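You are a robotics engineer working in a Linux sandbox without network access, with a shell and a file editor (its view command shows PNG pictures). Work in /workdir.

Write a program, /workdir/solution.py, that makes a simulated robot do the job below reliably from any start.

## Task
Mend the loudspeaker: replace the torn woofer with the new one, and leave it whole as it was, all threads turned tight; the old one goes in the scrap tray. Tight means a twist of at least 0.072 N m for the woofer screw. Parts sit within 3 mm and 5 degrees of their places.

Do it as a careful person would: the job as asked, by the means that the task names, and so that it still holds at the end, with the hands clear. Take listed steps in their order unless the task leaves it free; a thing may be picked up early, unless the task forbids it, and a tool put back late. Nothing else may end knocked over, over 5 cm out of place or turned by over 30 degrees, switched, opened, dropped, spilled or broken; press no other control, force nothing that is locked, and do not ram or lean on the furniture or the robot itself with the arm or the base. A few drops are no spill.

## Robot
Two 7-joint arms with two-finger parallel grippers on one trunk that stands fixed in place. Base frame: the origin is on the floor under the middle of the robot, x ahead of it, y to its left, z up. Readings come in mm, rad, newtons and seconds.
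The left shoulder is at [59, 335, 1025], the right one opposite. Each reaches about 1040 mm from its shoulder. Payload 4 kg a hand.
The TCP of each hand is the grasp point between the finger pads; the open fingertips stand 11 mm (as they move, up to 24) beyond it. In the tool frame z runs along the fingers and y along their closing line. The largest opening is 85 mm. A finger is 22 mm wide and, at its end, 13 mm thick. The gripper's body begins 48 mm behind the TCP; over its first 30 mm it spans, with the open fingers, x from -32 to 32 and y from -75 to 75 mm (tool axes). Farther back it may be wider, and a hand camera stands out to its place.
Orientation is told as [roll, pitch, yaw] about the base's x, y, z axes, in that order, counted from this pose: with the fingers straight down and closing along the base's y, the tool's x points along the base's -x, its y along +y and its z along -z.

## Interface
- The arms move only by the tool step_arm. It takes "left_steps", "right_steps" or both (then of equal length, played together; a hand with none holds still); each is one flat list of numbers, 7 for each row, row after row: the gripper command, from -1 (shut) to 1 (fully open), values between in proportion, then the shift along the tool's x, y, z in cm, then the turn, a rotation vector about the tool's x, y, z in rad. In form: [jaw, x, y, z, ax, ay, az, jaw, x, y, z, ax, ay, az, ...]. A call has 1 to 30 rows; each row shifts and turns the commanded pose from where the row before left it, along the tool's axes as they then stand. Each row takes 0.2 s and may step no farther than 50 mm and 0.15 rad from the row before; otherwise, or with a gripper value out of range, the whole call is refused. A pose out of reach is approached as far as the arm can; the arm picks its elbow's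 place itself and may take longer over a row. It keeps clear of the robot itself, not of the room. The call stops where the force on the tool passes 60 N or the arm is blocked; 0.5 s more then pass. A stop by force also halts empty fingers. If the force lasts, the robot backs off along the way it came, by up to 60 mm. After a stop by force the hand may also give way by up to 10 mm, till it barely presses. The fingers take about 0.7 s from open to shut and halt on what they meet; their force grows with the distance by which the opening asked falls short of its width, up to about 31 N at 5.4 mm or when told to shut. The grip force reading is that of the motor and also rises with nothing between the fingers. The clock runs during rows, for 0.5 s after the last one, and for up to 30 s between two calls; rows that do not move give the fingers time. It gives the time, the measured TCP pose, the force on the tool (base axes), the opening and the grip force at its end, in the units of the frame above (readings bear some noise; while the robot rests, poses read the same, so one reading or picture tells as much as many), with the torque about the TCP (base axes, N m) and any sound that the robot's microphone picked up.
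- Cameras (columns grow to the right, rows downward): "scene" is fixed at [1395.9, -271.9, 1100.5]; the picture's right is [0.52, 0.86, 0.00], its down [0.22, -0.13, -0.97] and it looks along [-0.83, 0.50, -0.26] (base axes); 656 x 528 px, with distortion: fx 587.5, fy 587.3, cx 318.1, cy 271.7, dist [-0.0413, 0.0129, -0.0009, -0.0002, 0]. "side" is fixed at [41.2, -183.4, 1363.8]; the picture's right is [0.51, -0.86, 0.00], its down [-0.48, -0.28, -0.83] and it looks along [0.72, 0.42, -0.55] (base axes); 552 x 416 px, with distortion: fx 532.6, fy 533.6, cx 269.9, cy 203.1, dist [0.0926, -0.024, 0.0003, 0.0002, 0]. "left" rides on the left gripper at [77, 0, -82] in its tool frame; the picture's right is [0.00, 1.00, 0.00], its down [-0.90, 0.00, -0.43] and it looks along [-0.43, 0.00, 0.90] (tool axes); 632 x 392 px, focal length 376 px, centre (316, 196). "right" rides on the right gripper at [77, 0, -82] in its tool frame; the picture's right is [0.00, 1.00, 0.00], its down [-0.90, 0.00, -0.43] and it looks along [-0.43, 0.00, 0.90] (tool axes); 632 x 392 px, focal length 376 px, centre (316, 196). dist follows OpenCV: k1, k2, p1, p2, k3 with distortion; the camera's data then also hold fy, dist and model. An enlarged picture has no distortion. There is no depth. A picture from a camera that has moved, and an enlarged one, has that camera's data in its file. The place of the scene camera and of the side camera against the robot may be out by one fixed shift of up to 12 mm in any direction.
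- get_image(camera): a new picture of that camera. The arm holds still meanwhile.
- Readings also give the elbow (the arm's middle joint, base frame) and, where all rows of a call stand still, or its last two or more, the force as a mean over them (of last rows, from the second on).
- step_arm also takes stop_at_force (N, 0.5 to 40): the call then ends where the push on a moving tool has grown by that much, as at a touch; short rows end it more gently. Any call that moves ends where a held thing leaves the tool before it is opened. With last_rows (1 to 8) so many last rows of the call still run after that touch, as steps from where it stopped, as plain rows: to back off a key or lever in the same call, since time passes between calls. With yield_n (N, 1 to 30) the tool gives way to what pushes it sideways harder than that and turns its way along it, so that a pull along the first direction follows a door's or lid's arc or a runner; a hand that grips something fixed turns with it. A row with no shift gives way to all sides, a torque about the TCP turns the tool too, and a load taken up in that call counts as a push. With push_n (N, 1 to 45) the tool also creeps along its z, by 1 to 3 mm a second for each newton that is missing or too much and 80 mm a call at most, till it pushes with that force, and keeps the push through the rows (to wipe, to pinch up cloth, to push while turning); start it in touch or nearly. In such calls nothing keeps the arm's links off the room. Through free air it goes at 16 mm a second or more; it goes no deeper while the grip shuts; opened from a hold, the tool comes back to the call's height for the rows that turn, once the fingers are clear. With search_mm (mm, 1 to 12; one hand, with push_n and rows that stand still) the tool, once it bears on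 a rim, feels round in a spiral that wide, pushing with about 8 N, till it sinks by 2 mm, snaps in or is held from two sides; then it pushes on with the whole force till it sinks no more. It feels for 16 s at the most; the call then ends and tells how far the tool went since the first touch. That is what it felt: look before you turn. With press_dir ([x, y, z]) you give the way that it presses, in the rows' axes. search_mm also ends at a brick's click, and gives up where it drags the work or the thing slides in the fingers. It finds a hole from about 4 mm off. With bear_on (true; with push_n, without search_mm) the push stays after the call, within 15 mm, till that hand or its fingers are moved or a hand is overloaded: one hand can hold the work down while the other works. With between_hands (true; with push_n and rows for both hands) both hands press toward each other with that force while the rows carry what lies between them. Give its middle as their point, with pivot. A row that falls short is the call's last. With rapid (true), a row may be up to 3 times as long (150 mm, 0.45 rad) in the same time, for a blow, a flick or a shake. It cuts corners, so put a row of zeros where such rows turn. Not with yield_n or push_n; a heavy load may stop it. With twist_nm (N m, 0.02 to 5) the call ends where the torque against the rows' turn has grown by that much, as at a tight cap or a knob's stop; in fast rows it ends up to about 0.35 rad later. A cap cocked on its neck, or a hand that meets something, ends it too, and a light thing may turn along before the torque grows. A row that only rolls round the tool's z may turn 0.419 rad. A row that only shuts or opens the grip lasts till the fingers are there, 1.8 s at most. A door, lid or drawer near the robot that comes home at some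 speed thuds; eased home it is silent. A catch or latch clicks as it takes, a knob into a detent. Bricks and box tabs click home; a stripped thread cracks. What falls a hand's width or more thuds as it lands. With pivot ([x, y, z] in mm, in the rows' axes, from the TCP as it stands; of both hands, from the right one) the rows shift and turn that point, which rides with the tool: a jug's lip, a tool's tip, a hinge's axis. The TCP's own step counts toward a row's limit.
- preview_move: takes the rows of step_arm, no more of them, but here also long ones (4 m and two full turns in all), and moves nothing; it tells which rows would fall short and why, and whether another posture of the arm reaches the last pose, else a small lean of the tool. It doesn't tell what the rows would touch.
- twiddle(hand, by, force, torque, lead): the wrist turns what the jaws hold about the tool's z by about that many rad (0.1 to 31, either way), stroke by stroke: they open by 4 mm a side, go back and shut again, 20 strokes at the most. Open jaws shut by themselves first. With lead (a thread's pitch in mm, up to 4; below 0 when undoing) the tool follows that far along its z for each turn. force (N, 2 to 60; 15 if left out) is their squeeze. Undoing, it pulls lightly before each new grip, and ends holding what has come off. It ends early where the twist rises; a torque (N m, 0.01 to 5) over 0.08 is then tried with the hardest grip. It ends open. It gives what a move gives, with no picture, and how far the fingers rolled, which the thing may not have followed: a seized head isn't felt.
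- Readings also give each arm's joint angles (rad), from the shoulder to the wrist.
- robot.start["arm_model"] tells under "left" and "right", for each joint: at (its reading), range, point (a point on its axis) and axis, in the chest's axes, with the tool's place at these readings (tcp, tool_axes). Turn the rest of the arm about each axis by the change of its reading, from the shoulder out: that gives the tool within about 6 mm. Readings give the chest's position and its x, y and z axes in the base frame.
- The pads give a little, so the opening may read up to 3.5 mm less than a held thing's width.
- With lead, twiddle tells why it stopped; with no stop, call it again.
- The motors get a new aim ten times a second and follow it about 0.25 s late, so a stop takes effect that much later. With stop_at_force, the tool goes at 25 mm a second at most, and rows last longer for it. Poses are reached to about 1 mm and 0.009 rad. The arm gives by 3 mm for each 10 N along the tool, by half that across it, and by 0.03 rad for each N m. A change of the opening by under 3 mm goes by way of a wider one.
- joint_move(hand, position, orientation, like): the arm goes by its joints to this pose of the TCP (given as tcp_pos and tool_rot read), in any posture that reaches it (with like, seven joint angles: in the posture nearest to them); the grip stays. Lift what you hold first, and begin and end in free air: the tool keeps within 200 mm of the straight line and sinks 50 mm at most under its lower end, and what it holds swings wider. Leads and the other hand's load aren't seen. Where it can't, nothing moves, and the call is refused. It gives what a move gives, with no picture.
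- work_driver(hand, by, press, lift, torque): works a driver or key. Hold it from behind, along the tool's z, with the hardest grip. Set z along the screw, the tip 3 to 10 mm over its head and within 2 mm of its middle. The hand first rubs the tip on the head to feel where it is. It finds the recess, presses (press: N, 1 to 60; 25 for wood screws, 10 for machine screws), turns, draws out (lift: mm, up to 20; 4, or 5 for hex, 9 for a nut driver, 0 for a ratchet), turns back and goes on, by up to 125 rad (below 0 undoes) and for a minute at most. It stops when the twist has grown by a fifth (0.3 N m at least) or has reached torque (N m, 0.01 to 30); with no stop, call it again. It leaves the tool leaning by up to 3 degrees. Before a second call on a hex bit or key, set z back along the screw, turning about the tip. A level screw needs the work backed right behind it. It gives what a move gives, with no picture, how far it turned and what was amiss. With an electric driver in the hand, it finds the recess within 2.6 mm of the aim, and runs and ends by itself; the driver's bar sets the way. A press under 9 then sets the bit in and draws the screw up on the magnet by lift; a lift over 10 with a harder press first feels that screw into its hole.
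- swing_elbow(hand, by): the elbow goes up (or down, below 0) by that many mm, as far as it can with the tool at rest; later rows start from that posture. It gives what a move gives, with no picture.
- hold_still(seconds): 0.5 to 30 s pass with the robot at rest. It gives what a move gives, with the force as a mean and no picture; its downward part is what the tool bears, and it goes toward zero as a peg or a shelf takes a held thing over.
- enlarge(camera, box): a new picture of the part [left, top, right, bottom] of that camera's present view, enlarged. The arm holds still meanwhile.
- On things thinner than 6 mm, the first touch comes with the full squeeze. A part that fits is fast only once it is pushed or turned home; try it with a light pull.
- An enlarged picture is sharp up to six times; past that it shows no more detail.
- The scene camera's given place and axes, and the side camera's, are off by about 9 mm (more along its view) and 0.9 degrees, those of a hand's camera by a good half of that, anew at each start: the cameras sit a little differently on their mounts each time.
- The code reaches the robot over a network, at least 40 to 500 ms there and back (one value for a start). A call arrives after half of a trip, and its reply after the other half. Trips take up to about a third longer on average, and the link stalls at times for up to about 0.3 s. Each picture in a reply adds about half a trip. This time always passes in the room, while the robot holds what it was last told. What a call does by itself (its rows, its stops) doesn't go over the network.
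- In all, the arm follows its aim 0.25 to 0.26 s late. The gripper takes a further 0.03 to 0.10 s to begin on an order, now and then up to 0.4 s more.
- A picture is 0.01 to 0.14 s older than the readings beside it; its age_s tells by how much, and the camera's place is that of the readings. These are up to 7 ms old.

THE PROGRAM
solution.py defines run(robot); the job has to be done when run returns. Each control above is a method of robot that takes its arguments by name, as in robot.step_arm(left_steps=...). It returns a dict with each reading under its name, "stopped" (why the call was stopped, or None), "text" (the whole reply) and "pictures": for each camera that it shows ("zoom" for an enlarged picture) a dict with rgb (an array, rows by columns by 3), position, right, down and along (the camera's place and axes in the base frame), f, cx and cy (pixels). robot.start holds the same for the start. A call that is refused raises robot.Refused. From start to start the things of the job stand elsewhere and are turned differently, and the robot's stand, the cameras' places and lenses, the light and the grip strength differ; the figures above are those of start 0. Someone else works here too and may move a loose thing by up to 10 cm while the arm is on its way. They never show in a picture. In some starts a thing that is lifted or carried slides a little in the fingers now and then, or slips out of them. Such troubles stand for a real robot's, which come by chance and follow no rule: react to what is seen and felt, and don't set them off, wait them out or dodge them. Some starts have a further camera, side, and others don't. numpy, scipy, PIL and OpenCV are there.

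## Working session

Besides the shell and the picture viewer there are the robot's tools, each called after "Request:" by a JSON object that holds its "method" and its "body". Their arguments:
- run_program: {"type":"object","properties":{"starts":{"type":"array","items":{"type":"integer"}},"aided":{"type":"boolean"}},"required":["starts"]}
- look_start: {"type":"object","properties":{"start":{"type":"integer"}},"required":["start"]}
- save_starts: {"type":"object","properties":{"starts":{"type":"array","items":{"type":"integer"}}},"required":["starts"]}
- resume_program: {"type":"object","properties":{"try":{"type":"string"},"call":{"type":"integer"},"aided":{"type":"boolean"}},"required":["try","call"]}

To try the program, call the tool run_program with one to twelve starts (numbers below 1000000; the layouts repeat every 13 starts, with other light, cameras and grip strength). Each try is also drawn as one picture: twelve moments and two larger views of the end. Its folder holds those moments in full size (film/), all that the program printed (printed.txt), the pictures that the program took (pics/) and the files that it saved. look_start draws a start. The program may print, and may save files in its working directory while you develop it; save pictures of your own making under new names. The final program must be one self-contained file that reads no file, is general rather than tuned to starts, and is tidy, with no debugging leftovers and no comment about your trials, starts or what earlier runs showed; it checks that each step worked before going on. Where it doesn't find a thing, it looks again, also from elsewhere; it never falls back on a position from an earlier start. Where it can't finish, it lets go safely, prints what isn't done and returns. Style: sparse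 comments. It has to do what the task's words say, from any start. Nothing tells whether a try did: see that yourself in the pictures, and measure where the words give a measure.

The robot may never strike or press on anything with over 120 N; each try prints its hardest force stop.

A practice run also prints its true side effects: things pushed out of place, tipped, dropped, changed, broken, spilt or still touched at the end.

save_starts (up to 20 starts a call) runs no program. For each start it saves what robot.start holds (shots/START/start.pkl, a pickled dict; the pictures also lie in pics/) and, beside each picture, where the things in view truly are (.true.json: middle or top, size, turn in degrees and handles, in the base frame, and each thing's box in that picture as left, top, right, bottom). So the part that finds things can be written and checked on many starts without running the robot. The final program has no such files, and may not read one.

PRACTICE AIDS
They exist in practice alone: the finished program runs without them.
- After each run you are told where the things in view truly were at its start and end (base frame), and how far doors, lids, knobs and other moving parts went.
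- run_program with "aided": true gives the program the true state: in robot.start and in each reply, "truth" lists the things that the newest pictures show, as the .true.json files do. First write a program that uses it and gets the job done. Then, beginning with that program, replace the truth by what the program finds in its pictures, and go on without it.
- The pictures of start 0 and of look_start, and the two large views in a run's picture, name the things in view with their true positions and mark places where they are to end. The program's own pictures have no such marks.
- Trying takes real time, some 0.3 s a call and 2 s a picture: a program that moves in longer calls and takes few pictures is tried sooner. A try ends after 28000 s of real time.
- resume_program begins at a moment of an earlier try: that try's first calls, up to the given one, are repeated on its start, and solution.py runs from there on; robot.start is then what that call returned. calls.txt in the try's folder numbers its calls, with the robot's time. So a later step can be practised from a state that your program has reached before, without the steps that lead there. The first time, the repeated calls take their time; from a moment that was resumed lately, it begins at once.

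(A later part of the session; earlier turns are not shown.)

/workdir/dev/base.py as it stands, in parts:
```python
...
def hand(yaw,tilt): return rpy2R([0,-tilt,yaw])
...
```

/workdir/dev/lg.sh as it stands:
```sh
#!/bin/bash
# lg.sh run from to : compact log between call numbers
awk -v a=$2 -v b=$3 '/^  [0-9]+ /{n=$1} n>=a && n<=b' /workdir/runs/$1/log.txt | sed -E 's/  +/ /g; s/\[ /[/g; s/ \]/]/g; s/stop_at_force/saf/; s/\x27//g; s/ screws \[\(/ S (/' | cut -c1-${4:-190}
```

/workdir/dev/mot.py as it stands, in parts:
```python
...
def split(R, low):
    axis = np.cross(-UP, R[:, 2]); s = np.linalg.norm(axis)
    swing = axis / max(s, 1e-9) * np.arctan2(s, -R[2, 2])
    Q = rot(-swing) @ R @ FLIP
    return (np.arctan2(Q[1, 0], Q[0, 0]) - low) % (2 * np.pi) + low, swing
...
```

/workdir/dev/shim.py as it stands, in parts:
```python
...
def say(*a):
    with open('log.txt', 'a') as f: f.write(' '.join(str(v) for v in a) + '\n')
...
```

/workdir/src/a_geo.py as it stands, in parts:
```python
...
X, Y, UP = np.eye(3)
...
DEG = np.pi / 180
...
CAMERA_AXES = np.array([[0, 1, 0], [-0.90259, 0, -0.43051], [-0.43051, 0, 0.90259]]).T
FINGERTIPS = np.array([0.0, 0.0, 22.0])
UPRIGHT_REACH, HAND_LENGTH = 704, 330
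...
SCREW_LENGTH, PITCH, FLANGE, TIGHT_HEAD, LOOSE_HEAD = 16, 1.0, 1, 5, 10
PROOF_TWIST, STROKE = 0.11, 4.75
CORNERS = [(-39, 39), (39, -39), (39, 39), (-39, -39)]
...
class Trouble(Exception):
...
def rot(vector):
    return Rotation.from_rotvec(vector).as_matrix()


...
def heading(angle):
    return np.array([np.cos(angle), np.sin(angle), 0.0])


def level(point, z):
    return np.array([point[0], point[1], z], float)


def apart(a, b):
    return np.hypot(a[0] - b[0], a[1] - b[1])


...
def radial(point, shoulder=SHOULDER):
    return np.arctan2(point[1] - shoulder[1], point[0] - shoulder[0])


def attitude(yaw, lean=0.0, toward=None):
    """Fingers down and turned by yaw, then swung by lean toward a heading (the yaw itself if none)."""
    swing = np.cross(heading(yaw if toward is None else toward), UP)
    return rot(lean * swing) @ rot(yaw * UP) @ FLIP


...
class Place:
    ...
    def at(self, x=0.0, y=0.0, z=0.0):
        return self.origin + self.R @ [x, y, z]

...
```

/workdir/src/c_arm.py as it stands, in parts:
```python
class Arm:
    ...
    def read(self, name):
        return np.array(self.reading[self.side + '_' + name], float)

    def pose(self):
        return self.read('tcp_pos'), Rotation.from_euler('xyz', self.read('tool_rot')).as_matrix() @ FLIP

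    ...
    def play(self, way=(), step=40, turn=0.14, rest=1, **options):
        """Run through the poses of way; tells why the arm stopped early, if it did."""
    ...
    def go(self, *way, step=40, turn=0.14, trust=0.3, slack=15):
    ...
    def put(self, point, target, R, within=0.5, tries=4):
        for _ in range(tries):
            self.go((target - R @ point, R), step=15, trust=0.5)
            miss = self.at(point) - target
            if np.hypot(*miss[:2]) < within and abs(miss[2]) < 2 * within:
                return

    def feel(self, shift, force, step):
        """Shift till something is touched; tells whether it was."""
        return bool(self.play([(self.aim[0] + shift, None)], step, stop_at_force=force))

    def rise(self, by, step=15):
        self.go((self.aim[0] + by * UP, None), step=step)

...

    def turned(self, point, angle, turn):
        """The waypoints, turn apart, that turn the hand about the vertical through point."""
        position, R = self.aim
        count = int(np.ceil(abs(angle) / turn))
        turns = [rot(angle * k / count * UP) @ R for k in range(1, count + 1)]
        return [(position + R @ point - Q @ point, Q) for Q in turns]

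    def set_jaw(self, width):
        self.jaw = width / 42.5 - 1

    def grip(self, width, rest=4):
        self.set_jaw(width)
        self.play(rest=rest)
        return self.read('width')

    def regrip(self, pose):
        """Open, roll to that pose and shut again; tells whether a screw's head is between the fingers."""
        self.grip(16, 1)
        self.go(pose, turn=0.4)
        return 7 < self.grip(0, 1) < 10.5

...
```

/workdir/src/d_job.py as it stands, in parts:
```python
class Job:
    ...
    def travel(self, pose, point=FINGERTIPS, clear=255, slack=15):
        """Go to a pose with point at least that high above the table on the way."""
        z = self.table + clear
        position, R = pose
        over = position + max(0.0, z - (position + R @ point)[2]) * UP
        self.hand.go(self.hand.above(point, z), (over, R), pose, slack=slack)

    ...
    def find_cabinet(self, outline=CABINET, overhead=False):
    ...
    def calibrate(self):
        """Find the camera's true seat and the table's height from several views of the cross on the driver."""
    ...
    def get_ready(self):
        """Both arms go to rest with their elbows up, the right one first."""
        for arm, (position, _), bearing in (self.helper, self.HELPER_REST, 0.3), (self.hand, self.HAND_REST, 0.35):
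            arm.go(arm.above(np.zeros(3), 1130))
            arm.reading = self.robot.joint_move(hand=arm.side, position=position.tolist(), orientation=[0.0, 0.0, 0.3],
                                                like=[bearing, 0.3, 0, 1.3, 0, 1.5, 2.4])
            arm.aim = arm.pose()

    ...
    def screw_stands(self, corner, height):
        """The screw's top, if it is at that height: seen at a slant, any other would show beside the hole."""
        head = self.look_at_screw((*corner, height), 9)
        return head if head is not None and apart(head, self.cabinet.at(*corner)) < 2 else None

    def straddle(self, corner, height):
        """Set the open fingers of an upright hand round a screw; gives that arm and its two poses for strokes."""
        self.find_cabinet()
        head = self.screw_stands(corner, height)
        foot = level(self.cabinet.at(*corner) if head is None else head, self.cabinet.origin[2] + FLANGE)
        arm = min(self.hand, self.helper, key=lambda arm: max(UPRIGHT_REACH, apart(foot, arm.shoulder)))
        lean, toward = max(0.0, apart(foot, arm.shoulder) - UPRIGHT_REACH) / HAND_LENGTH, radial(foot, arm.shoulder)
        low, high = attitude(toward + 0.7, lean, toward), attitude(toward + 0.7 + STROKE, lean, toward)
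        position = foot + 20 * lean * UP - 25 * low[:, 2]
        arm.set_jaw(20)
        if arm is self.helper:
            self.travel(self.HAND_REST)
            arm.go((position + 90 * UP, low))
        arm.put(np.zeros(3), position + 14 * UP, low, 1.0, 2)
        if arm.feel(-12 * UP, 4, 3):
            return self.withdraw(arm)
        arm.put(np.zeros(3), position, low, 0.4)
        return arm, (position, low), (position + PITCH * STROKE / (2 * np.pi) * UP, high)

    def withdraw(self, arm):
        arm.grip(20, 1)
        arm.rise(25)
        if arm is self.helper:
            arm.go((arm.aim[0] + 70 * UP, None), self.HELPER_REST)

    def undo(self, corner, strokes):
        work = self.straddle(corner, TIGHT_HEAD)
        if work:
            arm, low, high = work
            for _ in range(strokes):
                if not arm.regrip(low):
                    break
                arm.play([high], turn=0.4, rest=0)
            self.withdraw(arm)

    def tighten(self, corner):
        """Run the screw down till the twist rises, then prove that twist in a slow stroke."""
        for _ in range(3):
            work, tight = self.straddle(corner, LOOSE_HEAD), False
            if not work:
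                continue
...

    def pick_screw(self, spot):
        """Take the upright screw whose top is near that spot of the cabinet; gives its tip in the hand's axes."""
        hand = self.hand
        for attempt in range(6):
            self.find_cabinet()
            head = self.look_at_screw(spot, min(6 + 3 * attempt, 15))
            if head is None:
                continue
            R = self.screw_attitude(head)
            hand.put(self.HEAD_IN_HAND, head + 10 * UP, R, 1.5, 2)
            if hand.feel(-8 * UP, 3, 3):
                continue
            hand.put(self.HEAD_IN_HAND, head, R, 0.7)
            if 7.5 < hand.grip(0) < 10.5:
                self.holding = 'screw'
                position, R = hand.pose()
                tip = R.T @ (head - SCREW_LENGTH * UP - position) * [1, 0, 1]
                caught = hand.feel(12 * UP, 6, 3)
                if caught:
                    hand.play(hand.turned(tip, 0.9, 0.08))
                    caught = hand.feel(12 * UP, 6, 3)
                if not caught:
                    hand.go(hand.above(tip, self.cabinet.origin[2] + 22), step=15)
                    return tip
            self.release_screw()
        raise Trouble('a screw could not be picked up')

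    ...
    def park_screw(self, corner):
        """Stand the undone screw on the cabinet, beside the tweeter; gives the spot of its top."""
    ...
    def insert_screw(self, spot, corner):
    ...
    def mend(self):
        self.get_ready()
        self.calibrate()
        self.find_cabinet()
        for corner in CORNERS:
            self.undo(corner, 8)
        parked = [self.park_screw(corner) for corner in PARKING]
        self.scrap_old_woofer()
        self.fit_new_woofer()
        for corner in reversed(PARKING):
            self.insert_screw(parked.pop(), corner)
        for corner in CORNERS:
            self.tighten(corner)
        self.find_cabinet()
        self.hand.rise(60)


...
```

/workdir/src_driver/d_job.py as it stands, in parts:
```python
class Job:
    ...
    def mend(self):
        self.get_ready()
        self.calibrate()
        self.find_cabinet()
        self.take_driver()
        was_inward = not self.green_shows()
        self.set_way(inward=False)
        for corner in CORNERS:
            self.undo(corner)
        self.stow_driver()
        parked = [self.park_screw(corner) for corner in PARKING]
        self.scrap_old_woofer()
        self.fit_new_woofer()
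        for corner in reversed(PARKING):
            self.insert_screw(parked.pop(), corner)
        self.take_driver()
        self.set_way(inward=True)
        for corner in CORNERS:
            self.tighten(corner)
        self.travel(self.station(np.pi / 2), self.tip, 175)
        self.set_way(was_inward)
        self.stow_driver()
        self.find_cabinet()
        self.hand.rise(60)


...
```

```bash
cd /workdir && dev/lg.sh 027_start1 28 200 330 | head -70; cat runs/027_start1/solution.py 2>/dev/null | tail -40; ls runs/027_start1
```

```text
 28 get_image find_cabinet
# settle CABINET [634.47 53.55 870.39] 1.6 sup 0.67
# cabinet [634.47 53.55 870.39] 1.61 sup 0.67 err [-0.92 0.53 0.39] 2.0 S ([-38.6, -39.5, -3.4], 0), ([-38.4, 38.5, -3.4], 0), ([39.4, -39.7, -3.4], 0), ([39.6, 38.3, -3.4], 0)]
 29 42 l 9 [598.9 13. 914.3] F [0.4 0.1 -0.4] Tz 0.03 w 17.5 
 30 enlarge see_head
# settle SCREW_HEAD [596.71 13.3 875.39] 0.0 sup 0.69
# head [0.12 -0.17] true (array([0.41, -0.47, -0.39]), 0)
 31 get_image 
# screw [597.0, 13.0, 867.0] 2.0 0
 32 43 l 2 [597.4 13.8 900.8] F [-0.3 0. 0.] Tz 0.01 w 17.5 
 33 44 l 2 [596.4 14.1 901.1] F [0. -0.3 0.2] Tz 0.01 w 17.5 
 34 45 l 2 [596.3 14.2 900.9] F [0.7 0.1 -0.1] Tz 0.01 w 17.5 
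 35 46 l 2 [596.3 14.1 901.1] F [0.6 0.6 -0.5] Tz 0.0 w 17.5 
# put miss [-0.46 0.79 -0.29]
 36 48 l 11 {saf: 3} [597.4 14.6 895.3] F [-0.8 0.6 0.5] Tz -0.04 w 17.5 !! [TOUCH]
# touch [0.64 1.29 -2.09]
 37 50 l 2 [596.5 12.4 895.] F [0. -0.7 -0.1] Tz -0.01 w 17.5 
 38 50 l 2 [596.5 12.6 896.4] F [0.4 0.3 0.7] Tz -0.02 w 17.5 
 39 52 l 2 [595.4 12.4 896.7] F [0.5 -0.3 -0.1] Tz 0.04 w 17.5 
 40 52 l 2 [596.4 13.8 896.] F [-0.9 0.5 -0.2] Tz 0.04 w 17.5 
# put miss [-0.18 0.51 -0.3]
 41 80 l 0 {hand: left, by: -6.0, force: 60, torque: 0.3, lead: -0.7} [596.9 13.5 897.] F [0. 0.3 0.7] Tz 0.01 w 14.3 !! [fingers rolled: -6.004, strokes: 3]

 42 get_image 
# screw [597.0, 13.0, 868.0] -12.0 0
 43 122 l 0 {hand: left, by: -6.0, force: 60, torque: 0.3, lead: -0.7} [597.3 13.3 898.] F [-0.1 0.3 0.1] Tz 0.01 w 14.3 !! [fingers rolled: -6.004, strokes: 4]

 44 get_image 
# screw [597.0, 13.0, 869.0] -27.0 0
 45 189 l 0 {hand: left, by: 20.0, force: 60, torque: 0.12, lead: 0.7} [596.4 13.1 895.6] F [0.2 -0.4 0.3] Tz 0.01 w 14.3 !! [fingers rolled: 12.339, strokes: 6, stopped: the twist at the wrist rose to the torque asked for]

 46 get_image 
# screw [597.0, 13.0, 867.0] -18.0 0
 47 209 l 0 {hand: left, by: 3.0, force: 60, torque: 0.2, lead: 0.7} [595.6 13.7 895.6] F [-0.7 0.6 -0.5] Tz 0.03 w 14.3 !! [fingers rolled: 3.002, strokes: 2]

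 48 get_image 
# screw [597.0, 13.0, 867.0] -22.0 0
 49 211 l 4 [595.6 13.8 895.6] F [0.2 -0.2 -0.1] Tz -0.03 w 24.4 
 50 212 l 3 [596.1 13.7 914.4] F [-0.2 0.9 -0.1] Tz 0.04 w 24.4 
 51 215 l 10 [673.8 15.9 912.5] F [-0.5 0.6 -0.1] Tz -0.04 w 18.7 
 52 enlarge see_head
# settle SCREW_HEAD [674.88 15.6 875.39] 0.0 sup 0.66
# head [0.33 -0.07] true (array([0.44, -0.67, -0.39]), 0)
 53 get_image 
# screw [675.0, 15.0, 867.0] 2.0 0
 54 216 l 2 [674.6 15.7 902.2] F [-0.3 0.5 -0.1] Tz 0.0 w 18.7 
# put miss [-0.33 0.06 0.81]
 55 219 l 11 {saf: 3} [674.2 15.8 895.1] F [-0.7 -0.2 1.] Tz 0.0 w 18.7 !! [TOUCH]
# touch [-0.76 0.19 -2.29]
 56 220 l 2 [675. 15.5 895.1] F [-0.5 -0.3 -0.5] Tz 0.0 w 18.7 
# put miss [0.07 -0.14 -0.3]
 57 248 l 0 {hand: left, by: -6.0, force: 60, torque: 0.3, lead: -0.7} [674.6 15.7 896.1] F [-0.5 -0.2 0.] Tz 0.01 w 14.0 !! [fingers rolled: -6.004, strokes: 3]

 58 get_image 
# screw [675.0, 15.0, 868.0] -12.0 0
 59 289 l 0 {hand: left, by: -6.0, force: 60, torque: 0.3, lead: -0.7} [673.2 15.8 897.2] F [0.3 0.2 -0.4] Tz 0.01 w 14.2 !! [fingers rolled: -6.004, strokes: 4]

 60 get_image 
# screw [675.0, 15.0, 869.0] -21.0 0
 61 351 l 0 {hand: left, by: 20.0, force: 60, torque: 0.12, lead: 0.7} [674.8 15.7 895.5] F [0. 0. 0.4] Tz -0.01 w 14.2 !! [fingers rolled: 12.601, strokes: 6, stopped: the twist at the wrist rose to the torque asked for]

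 62 get_image 
# screw [675.0, 15.0, 867.0] -20.0 0
 63 379 l 0 {hand: left, by: 3.0, force: 60, torque: 0.2, lead: 0.7} [674.4 14.9 895.5] F [-1.3 0.6 0.3] Tz -0.02 w 14.2 !! [fingers rolled: 3.002, strokes: 3]

 64 get_image 
# screw [675.0, 15.0, 867.0] -23.0 0
 65 381 l 4 [674.4 14.9 895.5] F [0.2 0.3 0.] Tz 0.03 w 24.1 
 66 382 l 3 [674.8 16.1 916.1] F [0.5 1.3 -0.2] Tz 0.0 w 24.1 
PRINT done
    t = min((_T[n] for n in ('new woofer', 'torn woofer') if n in _T), key=lambda t: np.linalg.norm(t['centre'] - o))
    say('# woofer', r[0], 'moved', r[0] - held[0], 'tilt', R[:2, 2] / DEG, 'err', o - t['centre'] - 18 * UP, t['tilt'], 'yaw %.1f' % (np.arctan2(R[1, 0], R[0, 0]) / DEG), t['yaw'])
def _press(a, r, *x, **k):
    j = _JOB[0]; tip = a.at(j.tip); c = j.cabinet; q = c.R.T @ (tip - c.origin); q[:2] -= 39 * np.sign(q[:2]); say('#    tip', q)
def _put(a, r, point, target, *x, **k): say('#    put miss', a.at(point) - target)
_wrap(Job, 'find_cabinet', _cab); _wrap(Job, 'measure_driver', _drv); _wrap(Job, 'measure_woofer', _wfr); _wrap(Arm, 'press', _press); _wrap(Arm, 'put', _put)
_wrap(Job, 'calibrate', lambda j, r: say('# mount', j.mount * [1, 1, 1, 1e3, 1e3, 1e3, 1, 1, 1], 'table %.2f' % j.table, j.dock.origin, j.dock.yaw / DEG))
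_wrap(Job, 'feed', lambda j, r, point, goal, *a: say('# feed', r, j.hand.at(point) - goal))
_wrap(Job, 'take_driver', lambda j, r: say('# dock', j.dock.origin, j.dock.yaw / DEG))
_wrap(View, 'search', lambda v, r, o, *a: say('# search', _name(o), r.origin, '%.1f' % (r.yaw / DEG), 'sup %.2f' % r.support))
_wrap(View, 'settle', lambda v, r, o, *a: say('#    settle', _name(o), r.origin, '%.1f' % (r.yaw / DEG), 'sup %.2f' % r.support) if sys._getframe(2).f_code.co_name != 'search' else None)
_wrap(View, 'settle_free', lambda v, r, o, *a: say('#    free', _name(o), r[0], 'sup %.2f' % r[2]))
def _head(j, r, head, *a):
    t = min(_S, key=lambda t: np.linalg.norm(t['centre'] - head)) if _S else None
    say('# head', None if r is None else (r - head)[:2], 'true', t and (t['centre'] - head + 8 * UP, t['tilt']))
_wrap(Job, 'see_head', _head)
_wrap(Job, '__init__', lambda j, r, *a: _JOB.insert(0, j))
_run = run
_print = print
def print(*a): say('PRINT', *a); _print(*a)
def run(robot):
    try: _run(Spy(robot))
    except Exception: say(traceback.format_exc()); raise

def mend(s):
    s.get_ready(); s.calibrate(); s.find_cabinet(); hand = s.hand
    def scr(head):
        s.picture(); t = min(_S, key=lambda t: np.linalg.norm(t['centre'] - head)); say('# screw', t['centre'], t['yaw'], t['tilt'])
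    for corner, clear in (((-39, -39), 1.0), ((39, -39), 0.3)):
        head = s.cabinet.at(*corner, TIGHT_HEAD); R = attitude(radial(head) + 1.2)
        hand.set_jaw(18)
        s.travel((head + 14 * UP - R @ FINGERTIPS, R), clear=CABINET_HEIGHT + 45)
        head = s.see_head(head); scr(head)
        hand.put(FINGERTIPS, head + 4 * UP, R)
        hand.feel(-10 * UP, 3, 1); say('# touch', hand.at(FINGERTIPS) - head)
        hand.put(FINGERTIPS, hand.at(FINGERTIPS) * [0, 0, 1] + level(head, clear), R, 0.3)
        for kw in (dict(by=-6.0, force=60, torque=0.3, lead=-0.7), dict(by=-6.0, force=60, torque=0.3, lead=-0.7), dict(by=20.0, force=60, torque=0.12, lead=0.7), dict(by=3.0, force=60, torque=0.2, lead=0.7)):
            hand.reading = s.robot.twiddle(hand='left', **kw); say(hand.reading['text'][:600].replace('\n', ' | ') if 0 else ''); hand.aim = hand.pose(); scr(head)
        hand.grip(24); hand.rise(20)
Job.mend = mend
calls.txt
data.pkl
film
film.png
log.txt
pics
printed.txt
solution.py
```

```bash
cd /workdir && cat dev/sub.py && python - <<'E'
import re
p='src/c_arm.py'; s=open(p).read()
i=s.index('    def turned(self'); j=s.index('    def set_jaw')
s=s[:i]+s[j:]
i=s.index('    def regrip(self')
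s=s[:i]+'''    def twiddle(self, by, torque):
        """Turn the screw between the fingertips; gives the robot's report."""
        self.reading = self.robot.twiddle(hand=self.side, by=by, force=60, torque=torque, lead=PITCH * np.sign(by))
        self.aim = self.pose()
        self.set_jaw(self.read('width'))
        return self.reading['text']


'''
open(p,'w').write(s)
p='src/d_job.py'; s=open(p).read()
i=s.index('    def straddle(self'); j=s.index('    def pick_screw')
s=s[:i]+'''    def straddle(self, corner, height):
        """Set the open fingertips of an upright hand on the flange, either side of a screw; gives that arm."""
        for _ in range(3):
            self.find_cabinet()
            head = self.screw_stands(corner, height)
            foot = level(self.cabinet.at(*corner) if head is None else head, self.cabinet.origin[2] + FLANGE)
            arm = min(self.hand, self.helper, key=lambda arm: max(UPRIGHT_REACH, apart(foot, arm.shoulder)))
            lean, toward = max(0.0, apart(foot, arm.shoulder) - UPRIGHT_REACH) / HAND_LENGTH, radial(foot, arm.shoulder)
            R, slanted = attitude(toward + 1.2, lean, toward), attitude(toward + 1.2, 17 * DEG, toward)
            arm.set_jaw(18)
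            if arm is self.helper:
                self.travel(self.HAND_REST)
                arm.go((foot + 150 * UP - 100 * heading(toward), slanted), (foot + 30 * UP - slanted @ NAILS, slanted))
            arm.put(NAILS, foot + 13 * UP, R, 1.0, 2)
            if not arm.feel(-10 * UP, 4, 3):
                arm.put(NAILS, foot + 2.5 * UP, R, 0.5)
                if arm.feel(-5 * UP, 2, 0.7) and abs(arm.at(NAILS)[2] - foot[2]) < 2.2:
                    return arm
            self.withdraw(arm)
        raise Trouble('the fingers could not be set round a screw')

    def withdraw(self, arm):
        arm.grip(20, 2)
        arm.rise(12)
        position = arm.aim[0]
        toward = radial(position, arm.shoulder)
        arm.go((position + 40 * UP, attitude(toward + 1.2, 17 * DEG, toward)))
        if arm is self.helper:
            arm.go(self.HELPER_REST)

    def undo(self, corner):
        arm = self.straddle(corner, TIGHT_HEAD)
        for by in (-31, -12):
            if 'stopped' in arm.twiddle(by, 0.3):
                break
        self.withdraw(arm)

    def tighten(self, corner):
        for attempt in range(4):
            arm = self.straddle(corner, LOOSE_HEAD)
            arm.rise(4)
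            for by in (31, 12):
                if 'stopped' in arm.twiddle(by, PROOF_TWIST):
                    break
            self.withdraw(arm)
            if self.screw_stands(corner, TIGHT_HEAD) is not None:
                return
        raise Trouble('a screw did not come tight')

'''+s[j:]
s=s.replace('''                caught = hand.feel(12 * UP, 6, 3)
                if caught:
                    hand.play(hand.turned(tip, 0.9, 0.08))
                    caught = hand.feel(12 * UP, 6, 3)
                if not caught:
''','''                if not hand.feel(12 * UP, 6, 3):
''').replace('self.undo(corner, 8)','self.undo(corner)')
open(p,'w').write(s)
p='src/a_geo.py'; s=open(p).read()
s=s.replace("FINGERTIPS = np.array([0.0, 0.0, 22.0])","FINGERTIPS, NAILS = 22 * UP, 24.3 * UP").replace("PROOF_TWIST, STROKE = 0.11, 4.75","PROOF_TWIST = 0.12")
open(p,'w').write(s)
E
cat > dev/x1.py <<'E'

_tw = Arm.twiddle
def _twl(a, *x):
    r = _tw(a, *x); say('# TW stopped=', a.reading['stopped'], '|', [k for k in a.reading if not k.startswith(('left_', 'right_'))], '|', ' / '.join(l for l in r.split('\n') if not l.startswith(('left_', 'right_', 'chest', 'clock', 'truth')))); return r
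Arm.twiddle = _twl
def mend(s):
    s.get_ready(); s.calibrate(); s.find_cabinet(); hand = s.hand
    def torque(arm):
        arm.play(rest=5); say('# TORQUE', arm.read('torque'), arm.read('gripper_force'))
    corner = (39, -39)
    s.undo(corner)
    say('# loose', s.screw_stands(corner, LOOSE_HEAD))
    spot = s.park_screw(corner)
    s.insert_screw(spot, corner)
    s.tighten(corner)
    arm = s.straddle(corner, TIGHT_HEAD)
    p, R = arm.aim
    arm.grip(0, 1); torque(arm)
    for k in range(1, 5):
        arm.play([(p, R @ rot(0.1 * k * UP))], turn=0.03); torque(arm)
    s.withdraw(arm)
    s.screw_stands(corner, TIGHT_HEAD)
Job.mend = mend
E
dev/build.sh debug dev/x1.py
```

```text
def sub(f,a,b):
    f='/workdir/src/'+f+'.py'; s=open(f).read(); assert s.count(a)==1,(a,s.count(a)); open(f,'w').write(s.replace(a,b))
907 solution.py
```

Request:
{"method": "run_program", "body": {"starts": [68,71,75,76,67,0], "aided": true}}

```text
start 68: the program ran to its end; ended at 303 s after 111 calls; force stops 0; side effects: none; picture: runs/029_start68/film.png
truly, at the start (base frame, mm): spare loudspeaker middle [682.0, 142.0, 806.0], turned 0.0 degrees; new woofer middle [503.0, 65.0, 773.0], turned -152.0 degrees; woofer screw middle [643.0, 63.0, 867.0], turned 0.0 degrees; woofer screw middle [643.0, 141.0, 867.0], turned 0.0 degrees; woofer screw middle [721.0, 63.0, 867.0], turned 0.0 degrees; woofer screw middle [721.0, 141.0, 867.0], turned 0.0 degrees; torn woofer middle [682.0, 102.0, 853.0], turned 0.0 degrees; scrap tray top [885.0, 75.0, 744.0], turned 0.0 degrees; electric cross screwdriver middle [439.0, 231.0, 899.0], turned 22.0 degrees; cross screwdriver middle [517.0, 261.0, 841.0], turned 22.0 degrees; way bar (green end pushed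 in: it drives in; red: o middle [438.0, 236.0, 848.0], slid to -5.0 (shut -5.0, open 5.0); electric cross screwdriver shaft middle [439.0, 231.0, 795.0], turned to -0.0 degrees (shut 0.0, open 360.0); tool block middle [479.0, 246.0, 775.0], turned 22.0 degrees
truly, at the end (base frame, mm): spare loudspeaker middle [681.0, 141.0, 806.0], turned -1.0 degrees; new woofer middle [503.0, 65.0, 773.0], turned -152.0 degrees; woofer screw middle [642.0, 63.0, 867.0], turned -1.0 degrees; woofer screw middle [642.0, 141.0, 867.0], turned -1.0 degrees; woofer screw middle [719.0, 62.0, 870.0], turned 35.0 degrees; woofer screw middle [720.0, 140.0, 867.0], turned -1.0 degrees; torn woofer middle [681.0, 101.0, 853.0], turned -1.0 degrees; scrap tray top [885.0, 75.0, 744.0], turned 0.0 degrees; scrap tray middle [885.0, 75.0, 755.0], turned 0.0 degrees; cross screwdriver middle [517.0, 261.0, 841.0], turned 22.0 degrees; screw stand middle [904.0, 243.0, 746.0], turned 24.0 degrees; electric cross screwdriver middle [439.0, 231.0, 899.0], turned 22.0 degrees; tool block middle [479.0, 246.0, 775.0], turned 22.0 degrees; leaflet middle [826.0, 439.0, 873.0], turned 6.0 degrees
truly, parts that move: way bar (green end pushed in: it drives in; red: o slides from -5 (shut) to 5 (open) mm: -5 at the start, -5 to -5 on the way, -5 at the end; electric cross screwdriver shaft turns from 0 (shut) to 360 (open) degrees: -0 at the start, -0 to -0 on the way, -0 at the end
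not done: a screw could not be picked up

start 71: the program ran to its end; ended at 299 s after 118 calls; force stops 0; side effects: none; picture: runs/029_start71/film.png
truly, at the start (base frame, mm): spare loudspeaker middle [639.0, 80.0, 806.0], turned 0.0 degrees; new woofer middle [441.0, 21.0, 773.0], turned -177.0 degrees; woofer screw middle [600.0, 1.0, 867.0], turned 0.0 degrees; woofer screw middle [600.0, 79.0, 867.0], turned 0.0 degrees; woofer screw middle [678.0, 1.0, 867.0], turned 0.0 degrees; woofer screw middle [678.0, 79.0, 867.0], turned 0.0 degrees; torn woofer middle [639.0, 40.0, 853.0], turned 0.0 degrees; scrap tray top [835.0, 25.0, 744.0], turned 0.0 degrees; electric cross screwdriver middle [379.0, 214.0, 899.0], turned -16.0 degrees; cross screwdriver middle [459.0, 191.0, 841.0], turned -16.0 degrees; way bar (green end pushed in: it drives in; red: o middle [380.0, 219.0, 848.0], slid to -5.0 (shut -5.0, open 5.0); electric cross screwdriver shaft middle [378.0, 214.0, 795.0], turned to -0.0 degrees (shut 0.0, open 360.0); tool block middle [419.0, 202.0, 775.0], turned -16.0 degrees
truly, at the end (base frame, mm): spare loudspeaker middle [638.0, 79.0, 806.0], turned 0.0 degrees; new woofer middle [441.0, 21.0, 773.0], turned -177.0 degrees; woofer screw middle [599.0, 1.0, 867.0], turned 0.0 degrees; woofer screw middle [599.0, 79.0, 867.0], turned 0.0 degrees; woofer screw middle [677.0, 0.0, 870.0], turned 66.0 degrees; woofer screw middle [677.0, 78.0, 867.0], turned 0.0 degrees; torn woofer middle [638.0, 39.0, 853.0], turned 0.0 degrees; scrap tray top [835.0, 25.0, 744.0], turned 0.0 degrees; scrap tray middle [835.0, 25.0, 755.0], turned 0.0 degrees; cross screwdriver middle [459.0, 191.0, 841.0], turned -16.0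 degrees; screw stand middle [828.0, 234.0, 746.0], turned 18.0 degrees; tool block middle [419.0, 202.0, 775.0], turned -16.0 degrees; electric cross screwdriver middle [379.0, 214.0, 899.0], turned -16.0 degrees; way bar (green end pushed in: it drives in; red: o middle [380.0, 219.0, 848.0], slid to -5.0 (shut -5.0, open 5.0); electric cross screwdriver shaft middle [378.0, 214.0, 795.0], turned to -0.0 degrees (shut 0.0, open 360.0); leaflet middle [731.0, 419.0, 873.0], turned -9.0 degrees
truly, parts that move: way bar (green end pushed in: it drives in; red: o slides from -5 (shut) to 5 (open) mm: -5 at the start, -5 to -5 on the way, -5 at the end; electric cross screwdriver shaft turns from 0 (shut) to 360 (open) degrees: -0 at the start, -0 to -0 on the way, -0 at the end
not done: a screw could not be picked up

start 75: the program ran to its end; ended at 53 s after 36 calls; force stops 0; side effects: none; picture: runs/029_start75/film.png
truly, at the start (base frame, mm): spare loudspeaker middle [634.0, 25.0, 806.0], turned 10.0 degrees; new woofer middle [376.0, -28.0, 773.0], turned -70.0 degrees; woofer screw middle [610.0, -60.0, 867.0], turned 10.0 degrees; woofer screw middle [596.0, 17.0, 867.0], turned 10.0 degrees; woofer screw middle [687.0, -46.0, 867.0], turned 10.0 degrees; woofer screw middle [673.0, 31.0, 867.0], turned 10.0 degrees; torn woofer middle [641.0, -15.0, 853.0], turned 10.0 degrees; scrap tray top [835.0, -25.0, 744.0], turned 0.0 degrees; electric cross screwdriver middle [379.0, 178.0, 899.0], turned -16.0 degrees; cross screwdriver middle [459.0, 154.0, 841.0], turned -16.0 degrees; way bar (green end pushed in: it drives in; red: o middle [380.0, 183.0, 848.0], slid to -5.0 (shut -5.0, open 5.0); electric cross screwdriver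 shaft middle [379.0, 178.0, 795.0], turned to -0.0 degrees (shut 0.0, open 360.0); tool block middle [419.0, 166.0, 775.0], turned -16.0 degrees
truly, at the end (base frame, mm): spare loudspeaker middle [634.0, 25.0, 806.0], turned 10.0 degrees; new woofer middle [376.0, -28.0, 773.0], turned -70.0 degrees; woofer screw middle [610.0, -60.0, 867.0], turned 10.0 degrees; woofer screw middle [596.0, 17.0, 867.0], turned 10.0 degrees; woofer screw middle [687.0, -46.0, 867.0], turned 10.0 degrees; woofer screw middle [673.0, 31.0, 867.0], turned 10.0 degrees; torn woofer middle [641.0, -15.0, 853.0], turned 10.0 degrees; scrap tray top [835.0, -25.0, 744.0], turned 0.0 degrees; electric cross screwdriver middle [379.0, 178.0, 899.0], turned -16.0 degrees; cross screwdriver middle [459.0, 154.0, 841.0], turned -16.0 degrees; way bar (green end pushed in: it drives in; red: o middle [380.0, 183.0, 848.0], slid to -5.0 (shut -5.0, open 5.0); electric cross screwdriver shaft middle [379.0, 178.0, 795.0], turned to -0.0 degrees (shut 0.0, open 360.0); tool block middle [419.0, 166.0, 775.0], turned -16.0 degrees
truly, parts that move: way bar (green end pushed in: it drives in; red: o slides from -5 (shut) to 5 (open) mm: -5 at the start, -5 to -5 on the way, -5 at the end; electric cross screwdriver shaft turns from 0 (shut) to 360 (open) degrees: -0 at the start, -0 to -0 on the way, -0 at the end
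not done: the right arm did not get there: out of reach

start 76: the program ran to its end; ended at 53 s after 36 calls; force stops 0; side effects: none; picture: runs/029_start76/film.png
truly, at the start (base frame, mm): spare loudspeaker middle [646.0, 46.0, 806.0], turned 6.0 degrees; new woofer middle [379.0, -31.0, 773.0], turned 40.0 degrees; woofer screw middle [615.0, -37.0, 867.0], turned 6.0 degrees; woofer screw middle [607.0, 41.0, 867.0], turned 6.0 degrees; woofer screw middle [693.0, -28.0, 867.0], turned 6.0 degrees; woofer screw middle [685.0, 49.0, 867.0], turned 6.0 degrees; torn woofer middle [650.0, 6.0, 853.0], turned 6.0 degrees; scrap tray top [835.0, 25.0, 744.0], turned 0.0 degrees; cross screwdriver middle [426.0, 144.0, 841.0], turned 25.0 degrees; electric cross screwdriver middle [350.0, 110.0, 899.0], turned 25.0 degrees; way bar (green end pushed in: it drives in; red: o middle [348.0, 114.0, 848.0], slid to -5.0 (shut -5.0, open 5.0); tool block middle [389.0, 127.0, 775.0], turned 25.0 degrees; electric cross screwdriver shaft middle [351.0, 109.0, 795.0], turned to -0.0 degrees (shut 0.0, open 360.0); leaflet middle [728.0, 390.0, 873.0], turned -18.0 degrees
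truly, at the end (base frame, mm): spare loudspeaker middle [646.0, 46.0, 806.0], turned 6.0 degrees; new woofer middle [379.0, -31.0, 773.0], turned 40.0 degrees; woofer screw middle [615.0, -37.0, 867.0], turned 6.0 degrees; woofer screw middle [607.0, 41.0, 867.0], turned 6.0 degrees; woofer screw middle [693.0, -28.0, 867.0], turned 6.0 degrees; woofer screw middle [685.0, 49.0, 867.0], turned 6.0 degrees; torn woofer middle [650.0, 6.0, 853.0], turned 6.0 degrees; scrap tray top [835.0, 25.0, 744.0], turned 0.0 degrees; electric cross screwdriver middle [350.0, 110.0, 899.0], turned 25.0 degrees; cross screwdriver middle [426.0, 144.0, 841.0], turned 25.0 degrees; way bar (green end pushed in: it drives in; red: o middle [348.0, 114.0, 848.0], slid to -5.0 (shut -5.0, open 5.0); electric cross screwdriver shaft middle [351.0, 109.0, 795.0], turned to -0.0 degrees (shut 0.0, open 360.0); tool block middle [389.0, 127.0, 775.0], turned 25.0 degrees
truly, parts that move: way bar (green end pushed in: it drives in; red: o slides from -5 (shut) to 5 (open) mm: -5 at the start, -5 to -5 on the way, -5 at the end; electric cross screwdriver shaft turns from 0 (shut) to 360 (open) degrees: -0 at the start, -0 to -0 on the way, -0 at the end
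not done: the right arm did not get there: out of reach

start 67: the program ran to its end; ended at 58 s after 36 calls; force stops 0; side effects: none; picture: runs/029_start67/film.png
truly, at the start (base frame, mm): spare loudspeaker middle [627.0, 62.0, 806.0], turned 3.0 degrees; new woofer middle [450.0, 13.0, 773.0], turned 150.0 degrees; woofer screw middle [593.0, -19.0, 867.0], turned 3.0 degrees; woofer screw middle [589.0, 59.0, 867.0], turned 3.0 degrees; woofer screw middle [671.0, -15.0, 867.0], turned 3.0 degrees; woofer screw middle [666.0, 63.0, 867.0], turned 3.0 degrees; torn woofer middle [630.0, 22.0, 853.0], turned 3.0 degrees; scrap tray top [835.0, 25.0, 744.0], turned 0.0 degrees; electric cross screwdriver middle [353.0, 166.0, 899.0], turned 34.0 degrees; cross screwdriver middle [423.0, 211.0, 841.0], turned 34.0 degrees; way bar (green end pushed in: it drives in; red: o middle [350.0, 169.0, 848.0], slid to -5.0 (shut -5.0, open 5.0); tool block middle [388.0, 188.0, 775.0], turned 34.0 degrees
truly, at the end (base frame, mm): spare loudspeaker middle [627.0, 62.0, 806.0], turned 3.0 degrees; new woofer middle [450.0, 13.0, 773.0], turned 150.0 degrees; woofer screw middle [593.0, -19.0, 867.0], turned 3.0 degrees; woofer screw middle [589.0, 59.0, 867.0], turned 3.0 degrees; woofer screw middle [671.0, -15.0, 867.0], turned 3.0 degrees; woofer screw middle [666.0, 63.0, 867.0], turned 3.0 degrees; torn woofer middle [630.0, 22.0, 853.0], turned 3.0 degrees; scrap tray top [835.0, 25.0, 744.0], turned 0.0 degrees; electric cross screwdriver middle [353.0, 166.0, 899.0], turned 34.0 degrees; cross screwdriver middle [423.0, 211.0, 841.0], turned 34.0 degrees; way bar (green end pushed in: it drives in; red: o middle [350.0,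 169.0, 848.0], slid to -5.0 (shut -5.0, open 5.0); electric cross screwdriver shaft middle [353.0, 165.0, 795.0], turned to -0.0 degrees (shut 0.0, open 360.0); tool block middle [388.0, 188.0, 775.0], turned 34.0 degrees
truly, parts that move: way bar (green end pushed in: it drives in; red: o slides from -5 (shut) to 5 (open) mm: -5 at the start, -5 to -5 on the way, -5 at the end; electric cross screwdriver shaft turns from 0 (shut) to 360 (open) degrees: -0 at the start, -0 to -0 on the way, -0 at the end
not done: the right arm did not get there: out of reach

start 0: the program ran to its end; ended at 296 s after 117 calls; force stops 0; side effects: none; picture: runs/029_start0/film.png
truly, at the start (base frame, mm): spare loudspeaker middle [666.0, 184.0, 806.0], turned 2.0 degrees; new woofer middle [462.0, 99.0, 773.0], turned -99.0 degrees; woofer screw middle [630.0, 104.0, 867.0], turned 2.0 degrees; woofer screw middle [627.0, 182.0, 867.0], turned 2.0 degrees; woofer screw middle [708.0, 106.0, 867.0], turned 2.0 degrees; woofer screw middle [705.0, 184.0, 867.0], turned 2.0 degrees; torn woofer middle [667.0, 144.0, 853.0], turned 2.0 degrees; scrap tray top [885.0, 125.0, 744.0], turned 0.0 degrees; electric cross screwdriver middle [426.0, 289.0, 899.0], turned -8.0 degrees; cross screwdriver middle [509.0, 276.0, 841.0], turned -8.0 degrees; way bar (green end pushed in: it drives in; red: o middle [427.0, 293.0, 848.0], slid to -5.0 (shut -5.0, open 5.0); electric cross screwdriver shaft middle [426.0, 288.0, 795.0], turned to -0.0 degrees (shut 0.0, open 360.0); tool block middle [468.0, 282.0, 775.0], turned -8.0 degrees
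truly, at the end (base frame, mm): spare loudspeaker middle [665.0, 184.0, 806.0], turned 1.0 degrees; new woofer middle [462.0, 99.0, 773.0], turned -99.0 degrees; woofer screw middle [628.0, 104.0, 867.0], turned 2.0 degrees; woofer screw middle [626.0, 182.0, 867.0], turned 2.0 degrees; woofer screw middle [706.0, 106.0, 870.0], turned 53.0 degrees; woofer screw middle [704.0, 184.0, 867.0], turned 2.0 degrees; torn woofer middle [666.0, 144.0, 853.0], turned 1.0 degrees; scrap tray top [885.0, 125.0, 744.0], turned 0.0 degrees; scrap tray middle [885.0, 125.0, 755.0], turned 0.0 degrees; cross screwdriver middle [509.0, 276.0, 841.0], turned -8.0 degrees; screw stand middle [831.0, 318.0, 746.0], turned 5.0 degrees; tool block middle [468.0, 282.0, 775.0], turned -8.0 degrees; electric cross screwdriver middle [426.0, 289.0, 899.0], turned -8.0 degrees; way bar (green end pushed in: it drives in; red: o middle [427.0, 293.0, 848.0], slid to -5.0 (shut -5.0, open 5.0); electric cross screwdriver shaft middle [426.0, 288.0, 795.0], turned to -0.0 degrees (shut 0.0, open 360.0); leaflet middle [777.0, 476.0, 873.0], turned 5.0 degrees
truly, parts that move: way bar (green end pushed in: it drives in; red: o slides from -5 (shut) to 5 (open) mm: -5 at the start, -5 to -5 on the way, -5 at the end; electric cross screwdriver shaft turns from 0 (shut) to 360 (open) degrees: -0 at the start, -0 to -0 on the way, -0 at the end
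not done: a screw could not be picked up
```

```bash
cd /workdir; dev/lg.sh 029_start71 30 70 260; dev/lg.sh 029_start75 33 70 600
```

```text
 30 46 undo/straddle/find_cabinet l 4 [616.1 77.4 1030.8] F [0.3 0.7 0.7] Tz -0.03 w 85.2 j 1.10 2.36 
 31 get_image undo/straddle/find_cabinet
# settle CABINET [639.5 39.66 869.84] 0.1 sup 0.80
# cabinet [639.5 39.66 869.84] 0.13 sup 0.80 err [0.5 -0.34 -0.16] 0.0 S ([-39.6, -38.6, -2.8], 0), ([-39.4, 39.4, -2.8], 0), ([38.4, -38.8, -2.8], 0), ([38.6, 39.2, -2.8], 0)]
 32 49 undo/straddle/screw_stands/look_at_screw l 7 [675.8 -1.6 909.9] F [0.7 0.5 0.1] Tz 0.01 w 24.5 j 1.00 2.32 
 33 enlarge undo/straddle/screw_stands/look_at_screw/see_head
# settle SCREW_HEAD [678.8 0.99 874.84] 0.0 sup 0.97
# head [0.2 0.24] true (array([-0.59, 0.25, 0.16]), 0, 0.0)
 34 52 undo/straddle l 9 [680.4 1.2 907.3] F [0.3 0. -1.5] Tz -0.02 w 18.3 j 0.26 1.90 
 35 53 undo/straddle l 2 [680.1 1.3 907.] F [0.4 -0.1 0.1] Tz -0.01 w 18.3 j 0.26 1.90 
# put miss [1.24 0.31 -1.14]
 36 55 undo/straddle l 5 {saf: 4} [679.8 1.1 897.5] F [0.4 -0.5 0.3] Tz 0.02 w 18.3 j 0.31 1.89 
 37 56 undo/straddle l 2 [679. -0. 897.2] F [-0.2 -0.6 0.] Tz -0.02 w 18.3 j 0.32 1.89 
 38 57 undo/straddle l 2 [678.5 1. 897.6] F [0.4 -0.3 -0.9] Tz 0.0 w 18.3 j 0.33 1.89 
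# put miss [-0.36 0.01 -0.04]
 39 59 undo/straddle l 9 {saf: 2} [679.3 1.7 895.] F [-0.7 -0.4 0.6] Tz 0.02 w 18.3 j 0.33 1.89 !! [TOUCH]
 40 122 undo l 0 {hand: left, by: -31, force: 60, torque: 0.3, lead: np.float64(-1.0)} [678.4 0.8 897.8] F [0.8 0.6 -0.2] Tz -0.01 w 14.5 j 0.38 -2.71 !! [fingers rolled: -14.137, strokes: 5]
# TW stopped= None | [stopped, text, clock, chest position, chest axes, fingers rolled, strokes, truth, pictures] | fingers rolled: -14.137 / strokes: 5
 41 194 undo l 0 {hand: left, by: -12, force: 60, torque: 0.3, lead: np.float64(-1.0)} [677.6 0.3 899.4] F [-0.1 -0.2 0.5] Tz 0.02 w 14.8 j 0.35 -2.15 !! [fingers rolled: -12.008, strokes: 5]
# TW stopped= None | [stopped, text, clock, chest position, chest axes, fingers rolled, strokes, truth, pictures] | fingers rolled: -12.008 / strokes: 5
 42 195 undo/withdraw l 2 [677.6 0.2 899.4] F [-0.1 -0.5 0.5] Tz 0.02 w 19.8 j 0.35 -2.15 
 43 196 undo/withdraw l 2 [677.5 1.8 910.5] F [-0.1 0.3 1.1] Tz -0.02 w 19.8 j 0.32 -2.15 
 44 202 undo/withdraw l 30 [678.1 1.3 947.5] F [-0.2 -0.1 -0.5] Tz 0.01 w 19.8 j 0.96 1.49 
 45 204 undo/withdraw l 3 [677.8 0.8 949.7] F [0.2 0.4 1.] Tz 0.01 w 19.8 j 0.98 1.71 
 46 207 screw_stands/look_at_screw l 10 [677.4 0.5 912.] F [0.4 0.5 0.1] Tz 0.03 w 23.4 j 0.98 2.26 
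 47 enlarge screw_stands/look_at_screw/see_head
# settle SCREW_HEAD [676.96 1. 879.84] 0.0 sup 1.00
# head [-1.63 0.25] true (array([-0.59, 0.25, -1.84]), 0, 66.0)
# loose [676.96 1. 879.84]
 48 209 park_screw/pick_screw/find_cabinet l 8 [616. 76.3 1029.3] F [0.9 -0.1 -0.1] Tz -0.02 w 23.4 j 1.10 2.29 
 49 get_image park_screw/pick_screw/find_cabinet
# settle CABINET [639.13 39.64 869.84] 0.1 sup 0.80
# cabinet [639.13 39.64 869.84] 0.13 sup 0.80 err [0.13 -0.36 -0.16] 0.0 S ([-39.2, -38.6, -2.8], 0), ([-39.0, 39.4, -2.8], 0), ([38.8, -38.7, 0.2], 0), ([39.0, 39.3, -2.8], 0)]
 50 212 park_screw/pick_screw/look_at_screw l 7 [676.5 -1.5 910.2] F [1. -0.5 0.] Tz 0.01 w 23.4 j 0.98 2.26 
 51 enlarge park_screw/pick_screw/look_at_screw/see_head
# settle SCREW_HEAD [676.69 1.18 879.84] 0.0 sup 1.00
# head [-1.53 0.44] true (array([-0.22, 0.27, -1.84]), 0, 66.0)
 52 213 park_screw/pick_screw l 2 [676.2 2.6 908.2] F [-0.4 -0.3 -0.3] Tz 0.01 w 23.4 j 1.00 2.26 
 53 214 park_screw/pick_screw l 2 [675.8 1.3 908.1] F [0.4 0. 0.3] Tz -0.01 w 23.4 j 0.99 2.26 
# put miss [-0.06 0.21 0.21]
 54 215 park_screw/pick_screw l 4 {saf: 3} [677. 3.3 901.] F [-0.1 -1.4 0.7] Tz 0.01 w 23.4 j 1.01 2.26 
 55 216 park_screw/pick_screw l 2 [676.7 2.5 899.8] F [0.5 0.1 0.4] Tz 0.04 w 23.4 j 1.01 2.25 
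 56 218 park_screw/pick_screw l 2 [676. 1.6 898.2] F [-0.3 -0.3 0.1] Tz 0.01 w 23.4 j 1.02 2.25 
# put miss [0.14 0.37 0.31]
 57 219 park_screw/pick_screw l 4 [676.1 1.1 898.3] F [0.4 -1.8 0.5] Tz -0.01 w 8.6 j 1.02 2.25 
 58 220 park_screw/pick_screw l 5 {saf: 6} [676.1 1.2 898.3] F [-2. -1.5 0.6] Tz 0.02 w 8.6 j 1.01 2.25 !! [TOUCH]
 59 222 park_screw/pick_screw/release_screw l 4 [676.8 2.1 898.7] F [0.2 0.2 0.2] Tz 0.05 w 23.6 j 1.01 2.25 
 60 224 park_screw/pick_screw/release_screw l 3 [676.3 2.5 912.5] F [0.2 0.2 0.7] Tz -0.01 w 23.6 j 0.99 2.27 
 61 226 park_screw/pick_screw/find_cabinet l 7 [616.1 78.5 1030.7] F [1.1 -0.2 0.5] Tz 0.01 w 23.6 j 1.10 2.29 
 62 get_image park_screw/pick_screw/find_cabinet
# settle CABINET [639.23 39.9 869.84] 0.1 sup 0.80
# cabinet [639.23 39.9 869.84] 0.13 sup 0.80 err [0.23 -0.1 -0.16] 0.0 S ([-39.3, -38.8, -2.8], 0), ([-39.1, 39.2, -2.8], 0), ([38.7, -39.0, 0.2], 0), ([38.9, 39.0, -2.8], 0)]
 63 228 park_screw/pick_screw/look_at_screw l 7 [677.2 2.1 913.4] F [0.3 0. 0.] Tz -0.02 w 23.6 j 0.99 2.26 
 64 enlarge park_screw/pick_screw/look_at_screw/see_head
# settle SCREW_HEAD [676.92 0.92 879.84] 0.0 sup 0.97
# head [-1.4 -0.07] true (array([-0.32, 0.01, -1.84]), 0, 65.0)
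 65 229 park_screw/pick_screw l 2 [676.2 1.4 908.3] F [0.1 0.4 0.] Tz -0.05 w 23.6 j 1.00 2.25 
# put miss [0.15 0.52 0.41]
 66 231 park_screw/pick_screw l 4 {saf: 3} [676.5 1. 900.3] F [0. 1.5 -0.9] Tz 0.01 w 23.6 j 1.01 2.25 
 67 232 park_screw/pick_screw l 2 [676.4 1.2 898.3] F [0.6 -0.1 0.] Tz 0.03 w 23.6 j 1.01 2.25 
# put miss [0.35 0.32 0.41]
 68 234 park_screw/pick_screw l 4 [676.8 1.2 897.7] F [3.2 -0.5 0.2] Tz 0.03 w 8.7 j 1.01 2.25 
 69 235 park_screw/pick_screw l 5 {saf: 6} [675.6 0.6 898.] F [-0.2 -2.2 0.4] Tz 0.04 w 8.7 j 1.00 2.26 !! [TOUCH]
 70 237 park_screw/pick_screw/release_screw l 4 [676. 1. 898.4] F [-0.7 0.1 0.] Tz 0.02 w 24.3 j 1.00 2.26 
 33 enlarge undo/straddle/screw_stands/look_at_screw/see_head
# settle SCREW_HEAD [686.53 -46.12 874.93] 0.0 sup 0.88
# head [-0.04 0.31] true (array([0.43, 0.42, 0.07]), 0, 10.0)
 34 50 undo/straddle l 15 [428.9 195.7 1149.9] F [0.9 -0.6 -0.7] Tz 0.01 w 23.8 j 1.30 2.40 
 35 53 undo/straddle r 17 [523.4 -190.1 1057.4] F [1.1 -0.8 -0.8] Tz 0.01 w 18.4 j 1.54 3.06 !! [right hand out of reach, approached as far as the arm can: row 9 (row 9: joint 6, 7 at its end (1 is at the shoulder); short by 23.0 mm and 0.07 rad)]
 36 53 undo/straddle r 8 [525.1 -186.6 1055.4] F [0.2 0. -0.8] Tz -0.02 w 18.4 j 1.54 3.06 !! [right hand out of reach, approached as far as the arm can: row 1 (row 1: joint 6, 7 at its end (1 is at the shoulder); short by 30.0 mm and 0.052 rad)]
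PRINT not done: the right arm did not get there: out of reach
```

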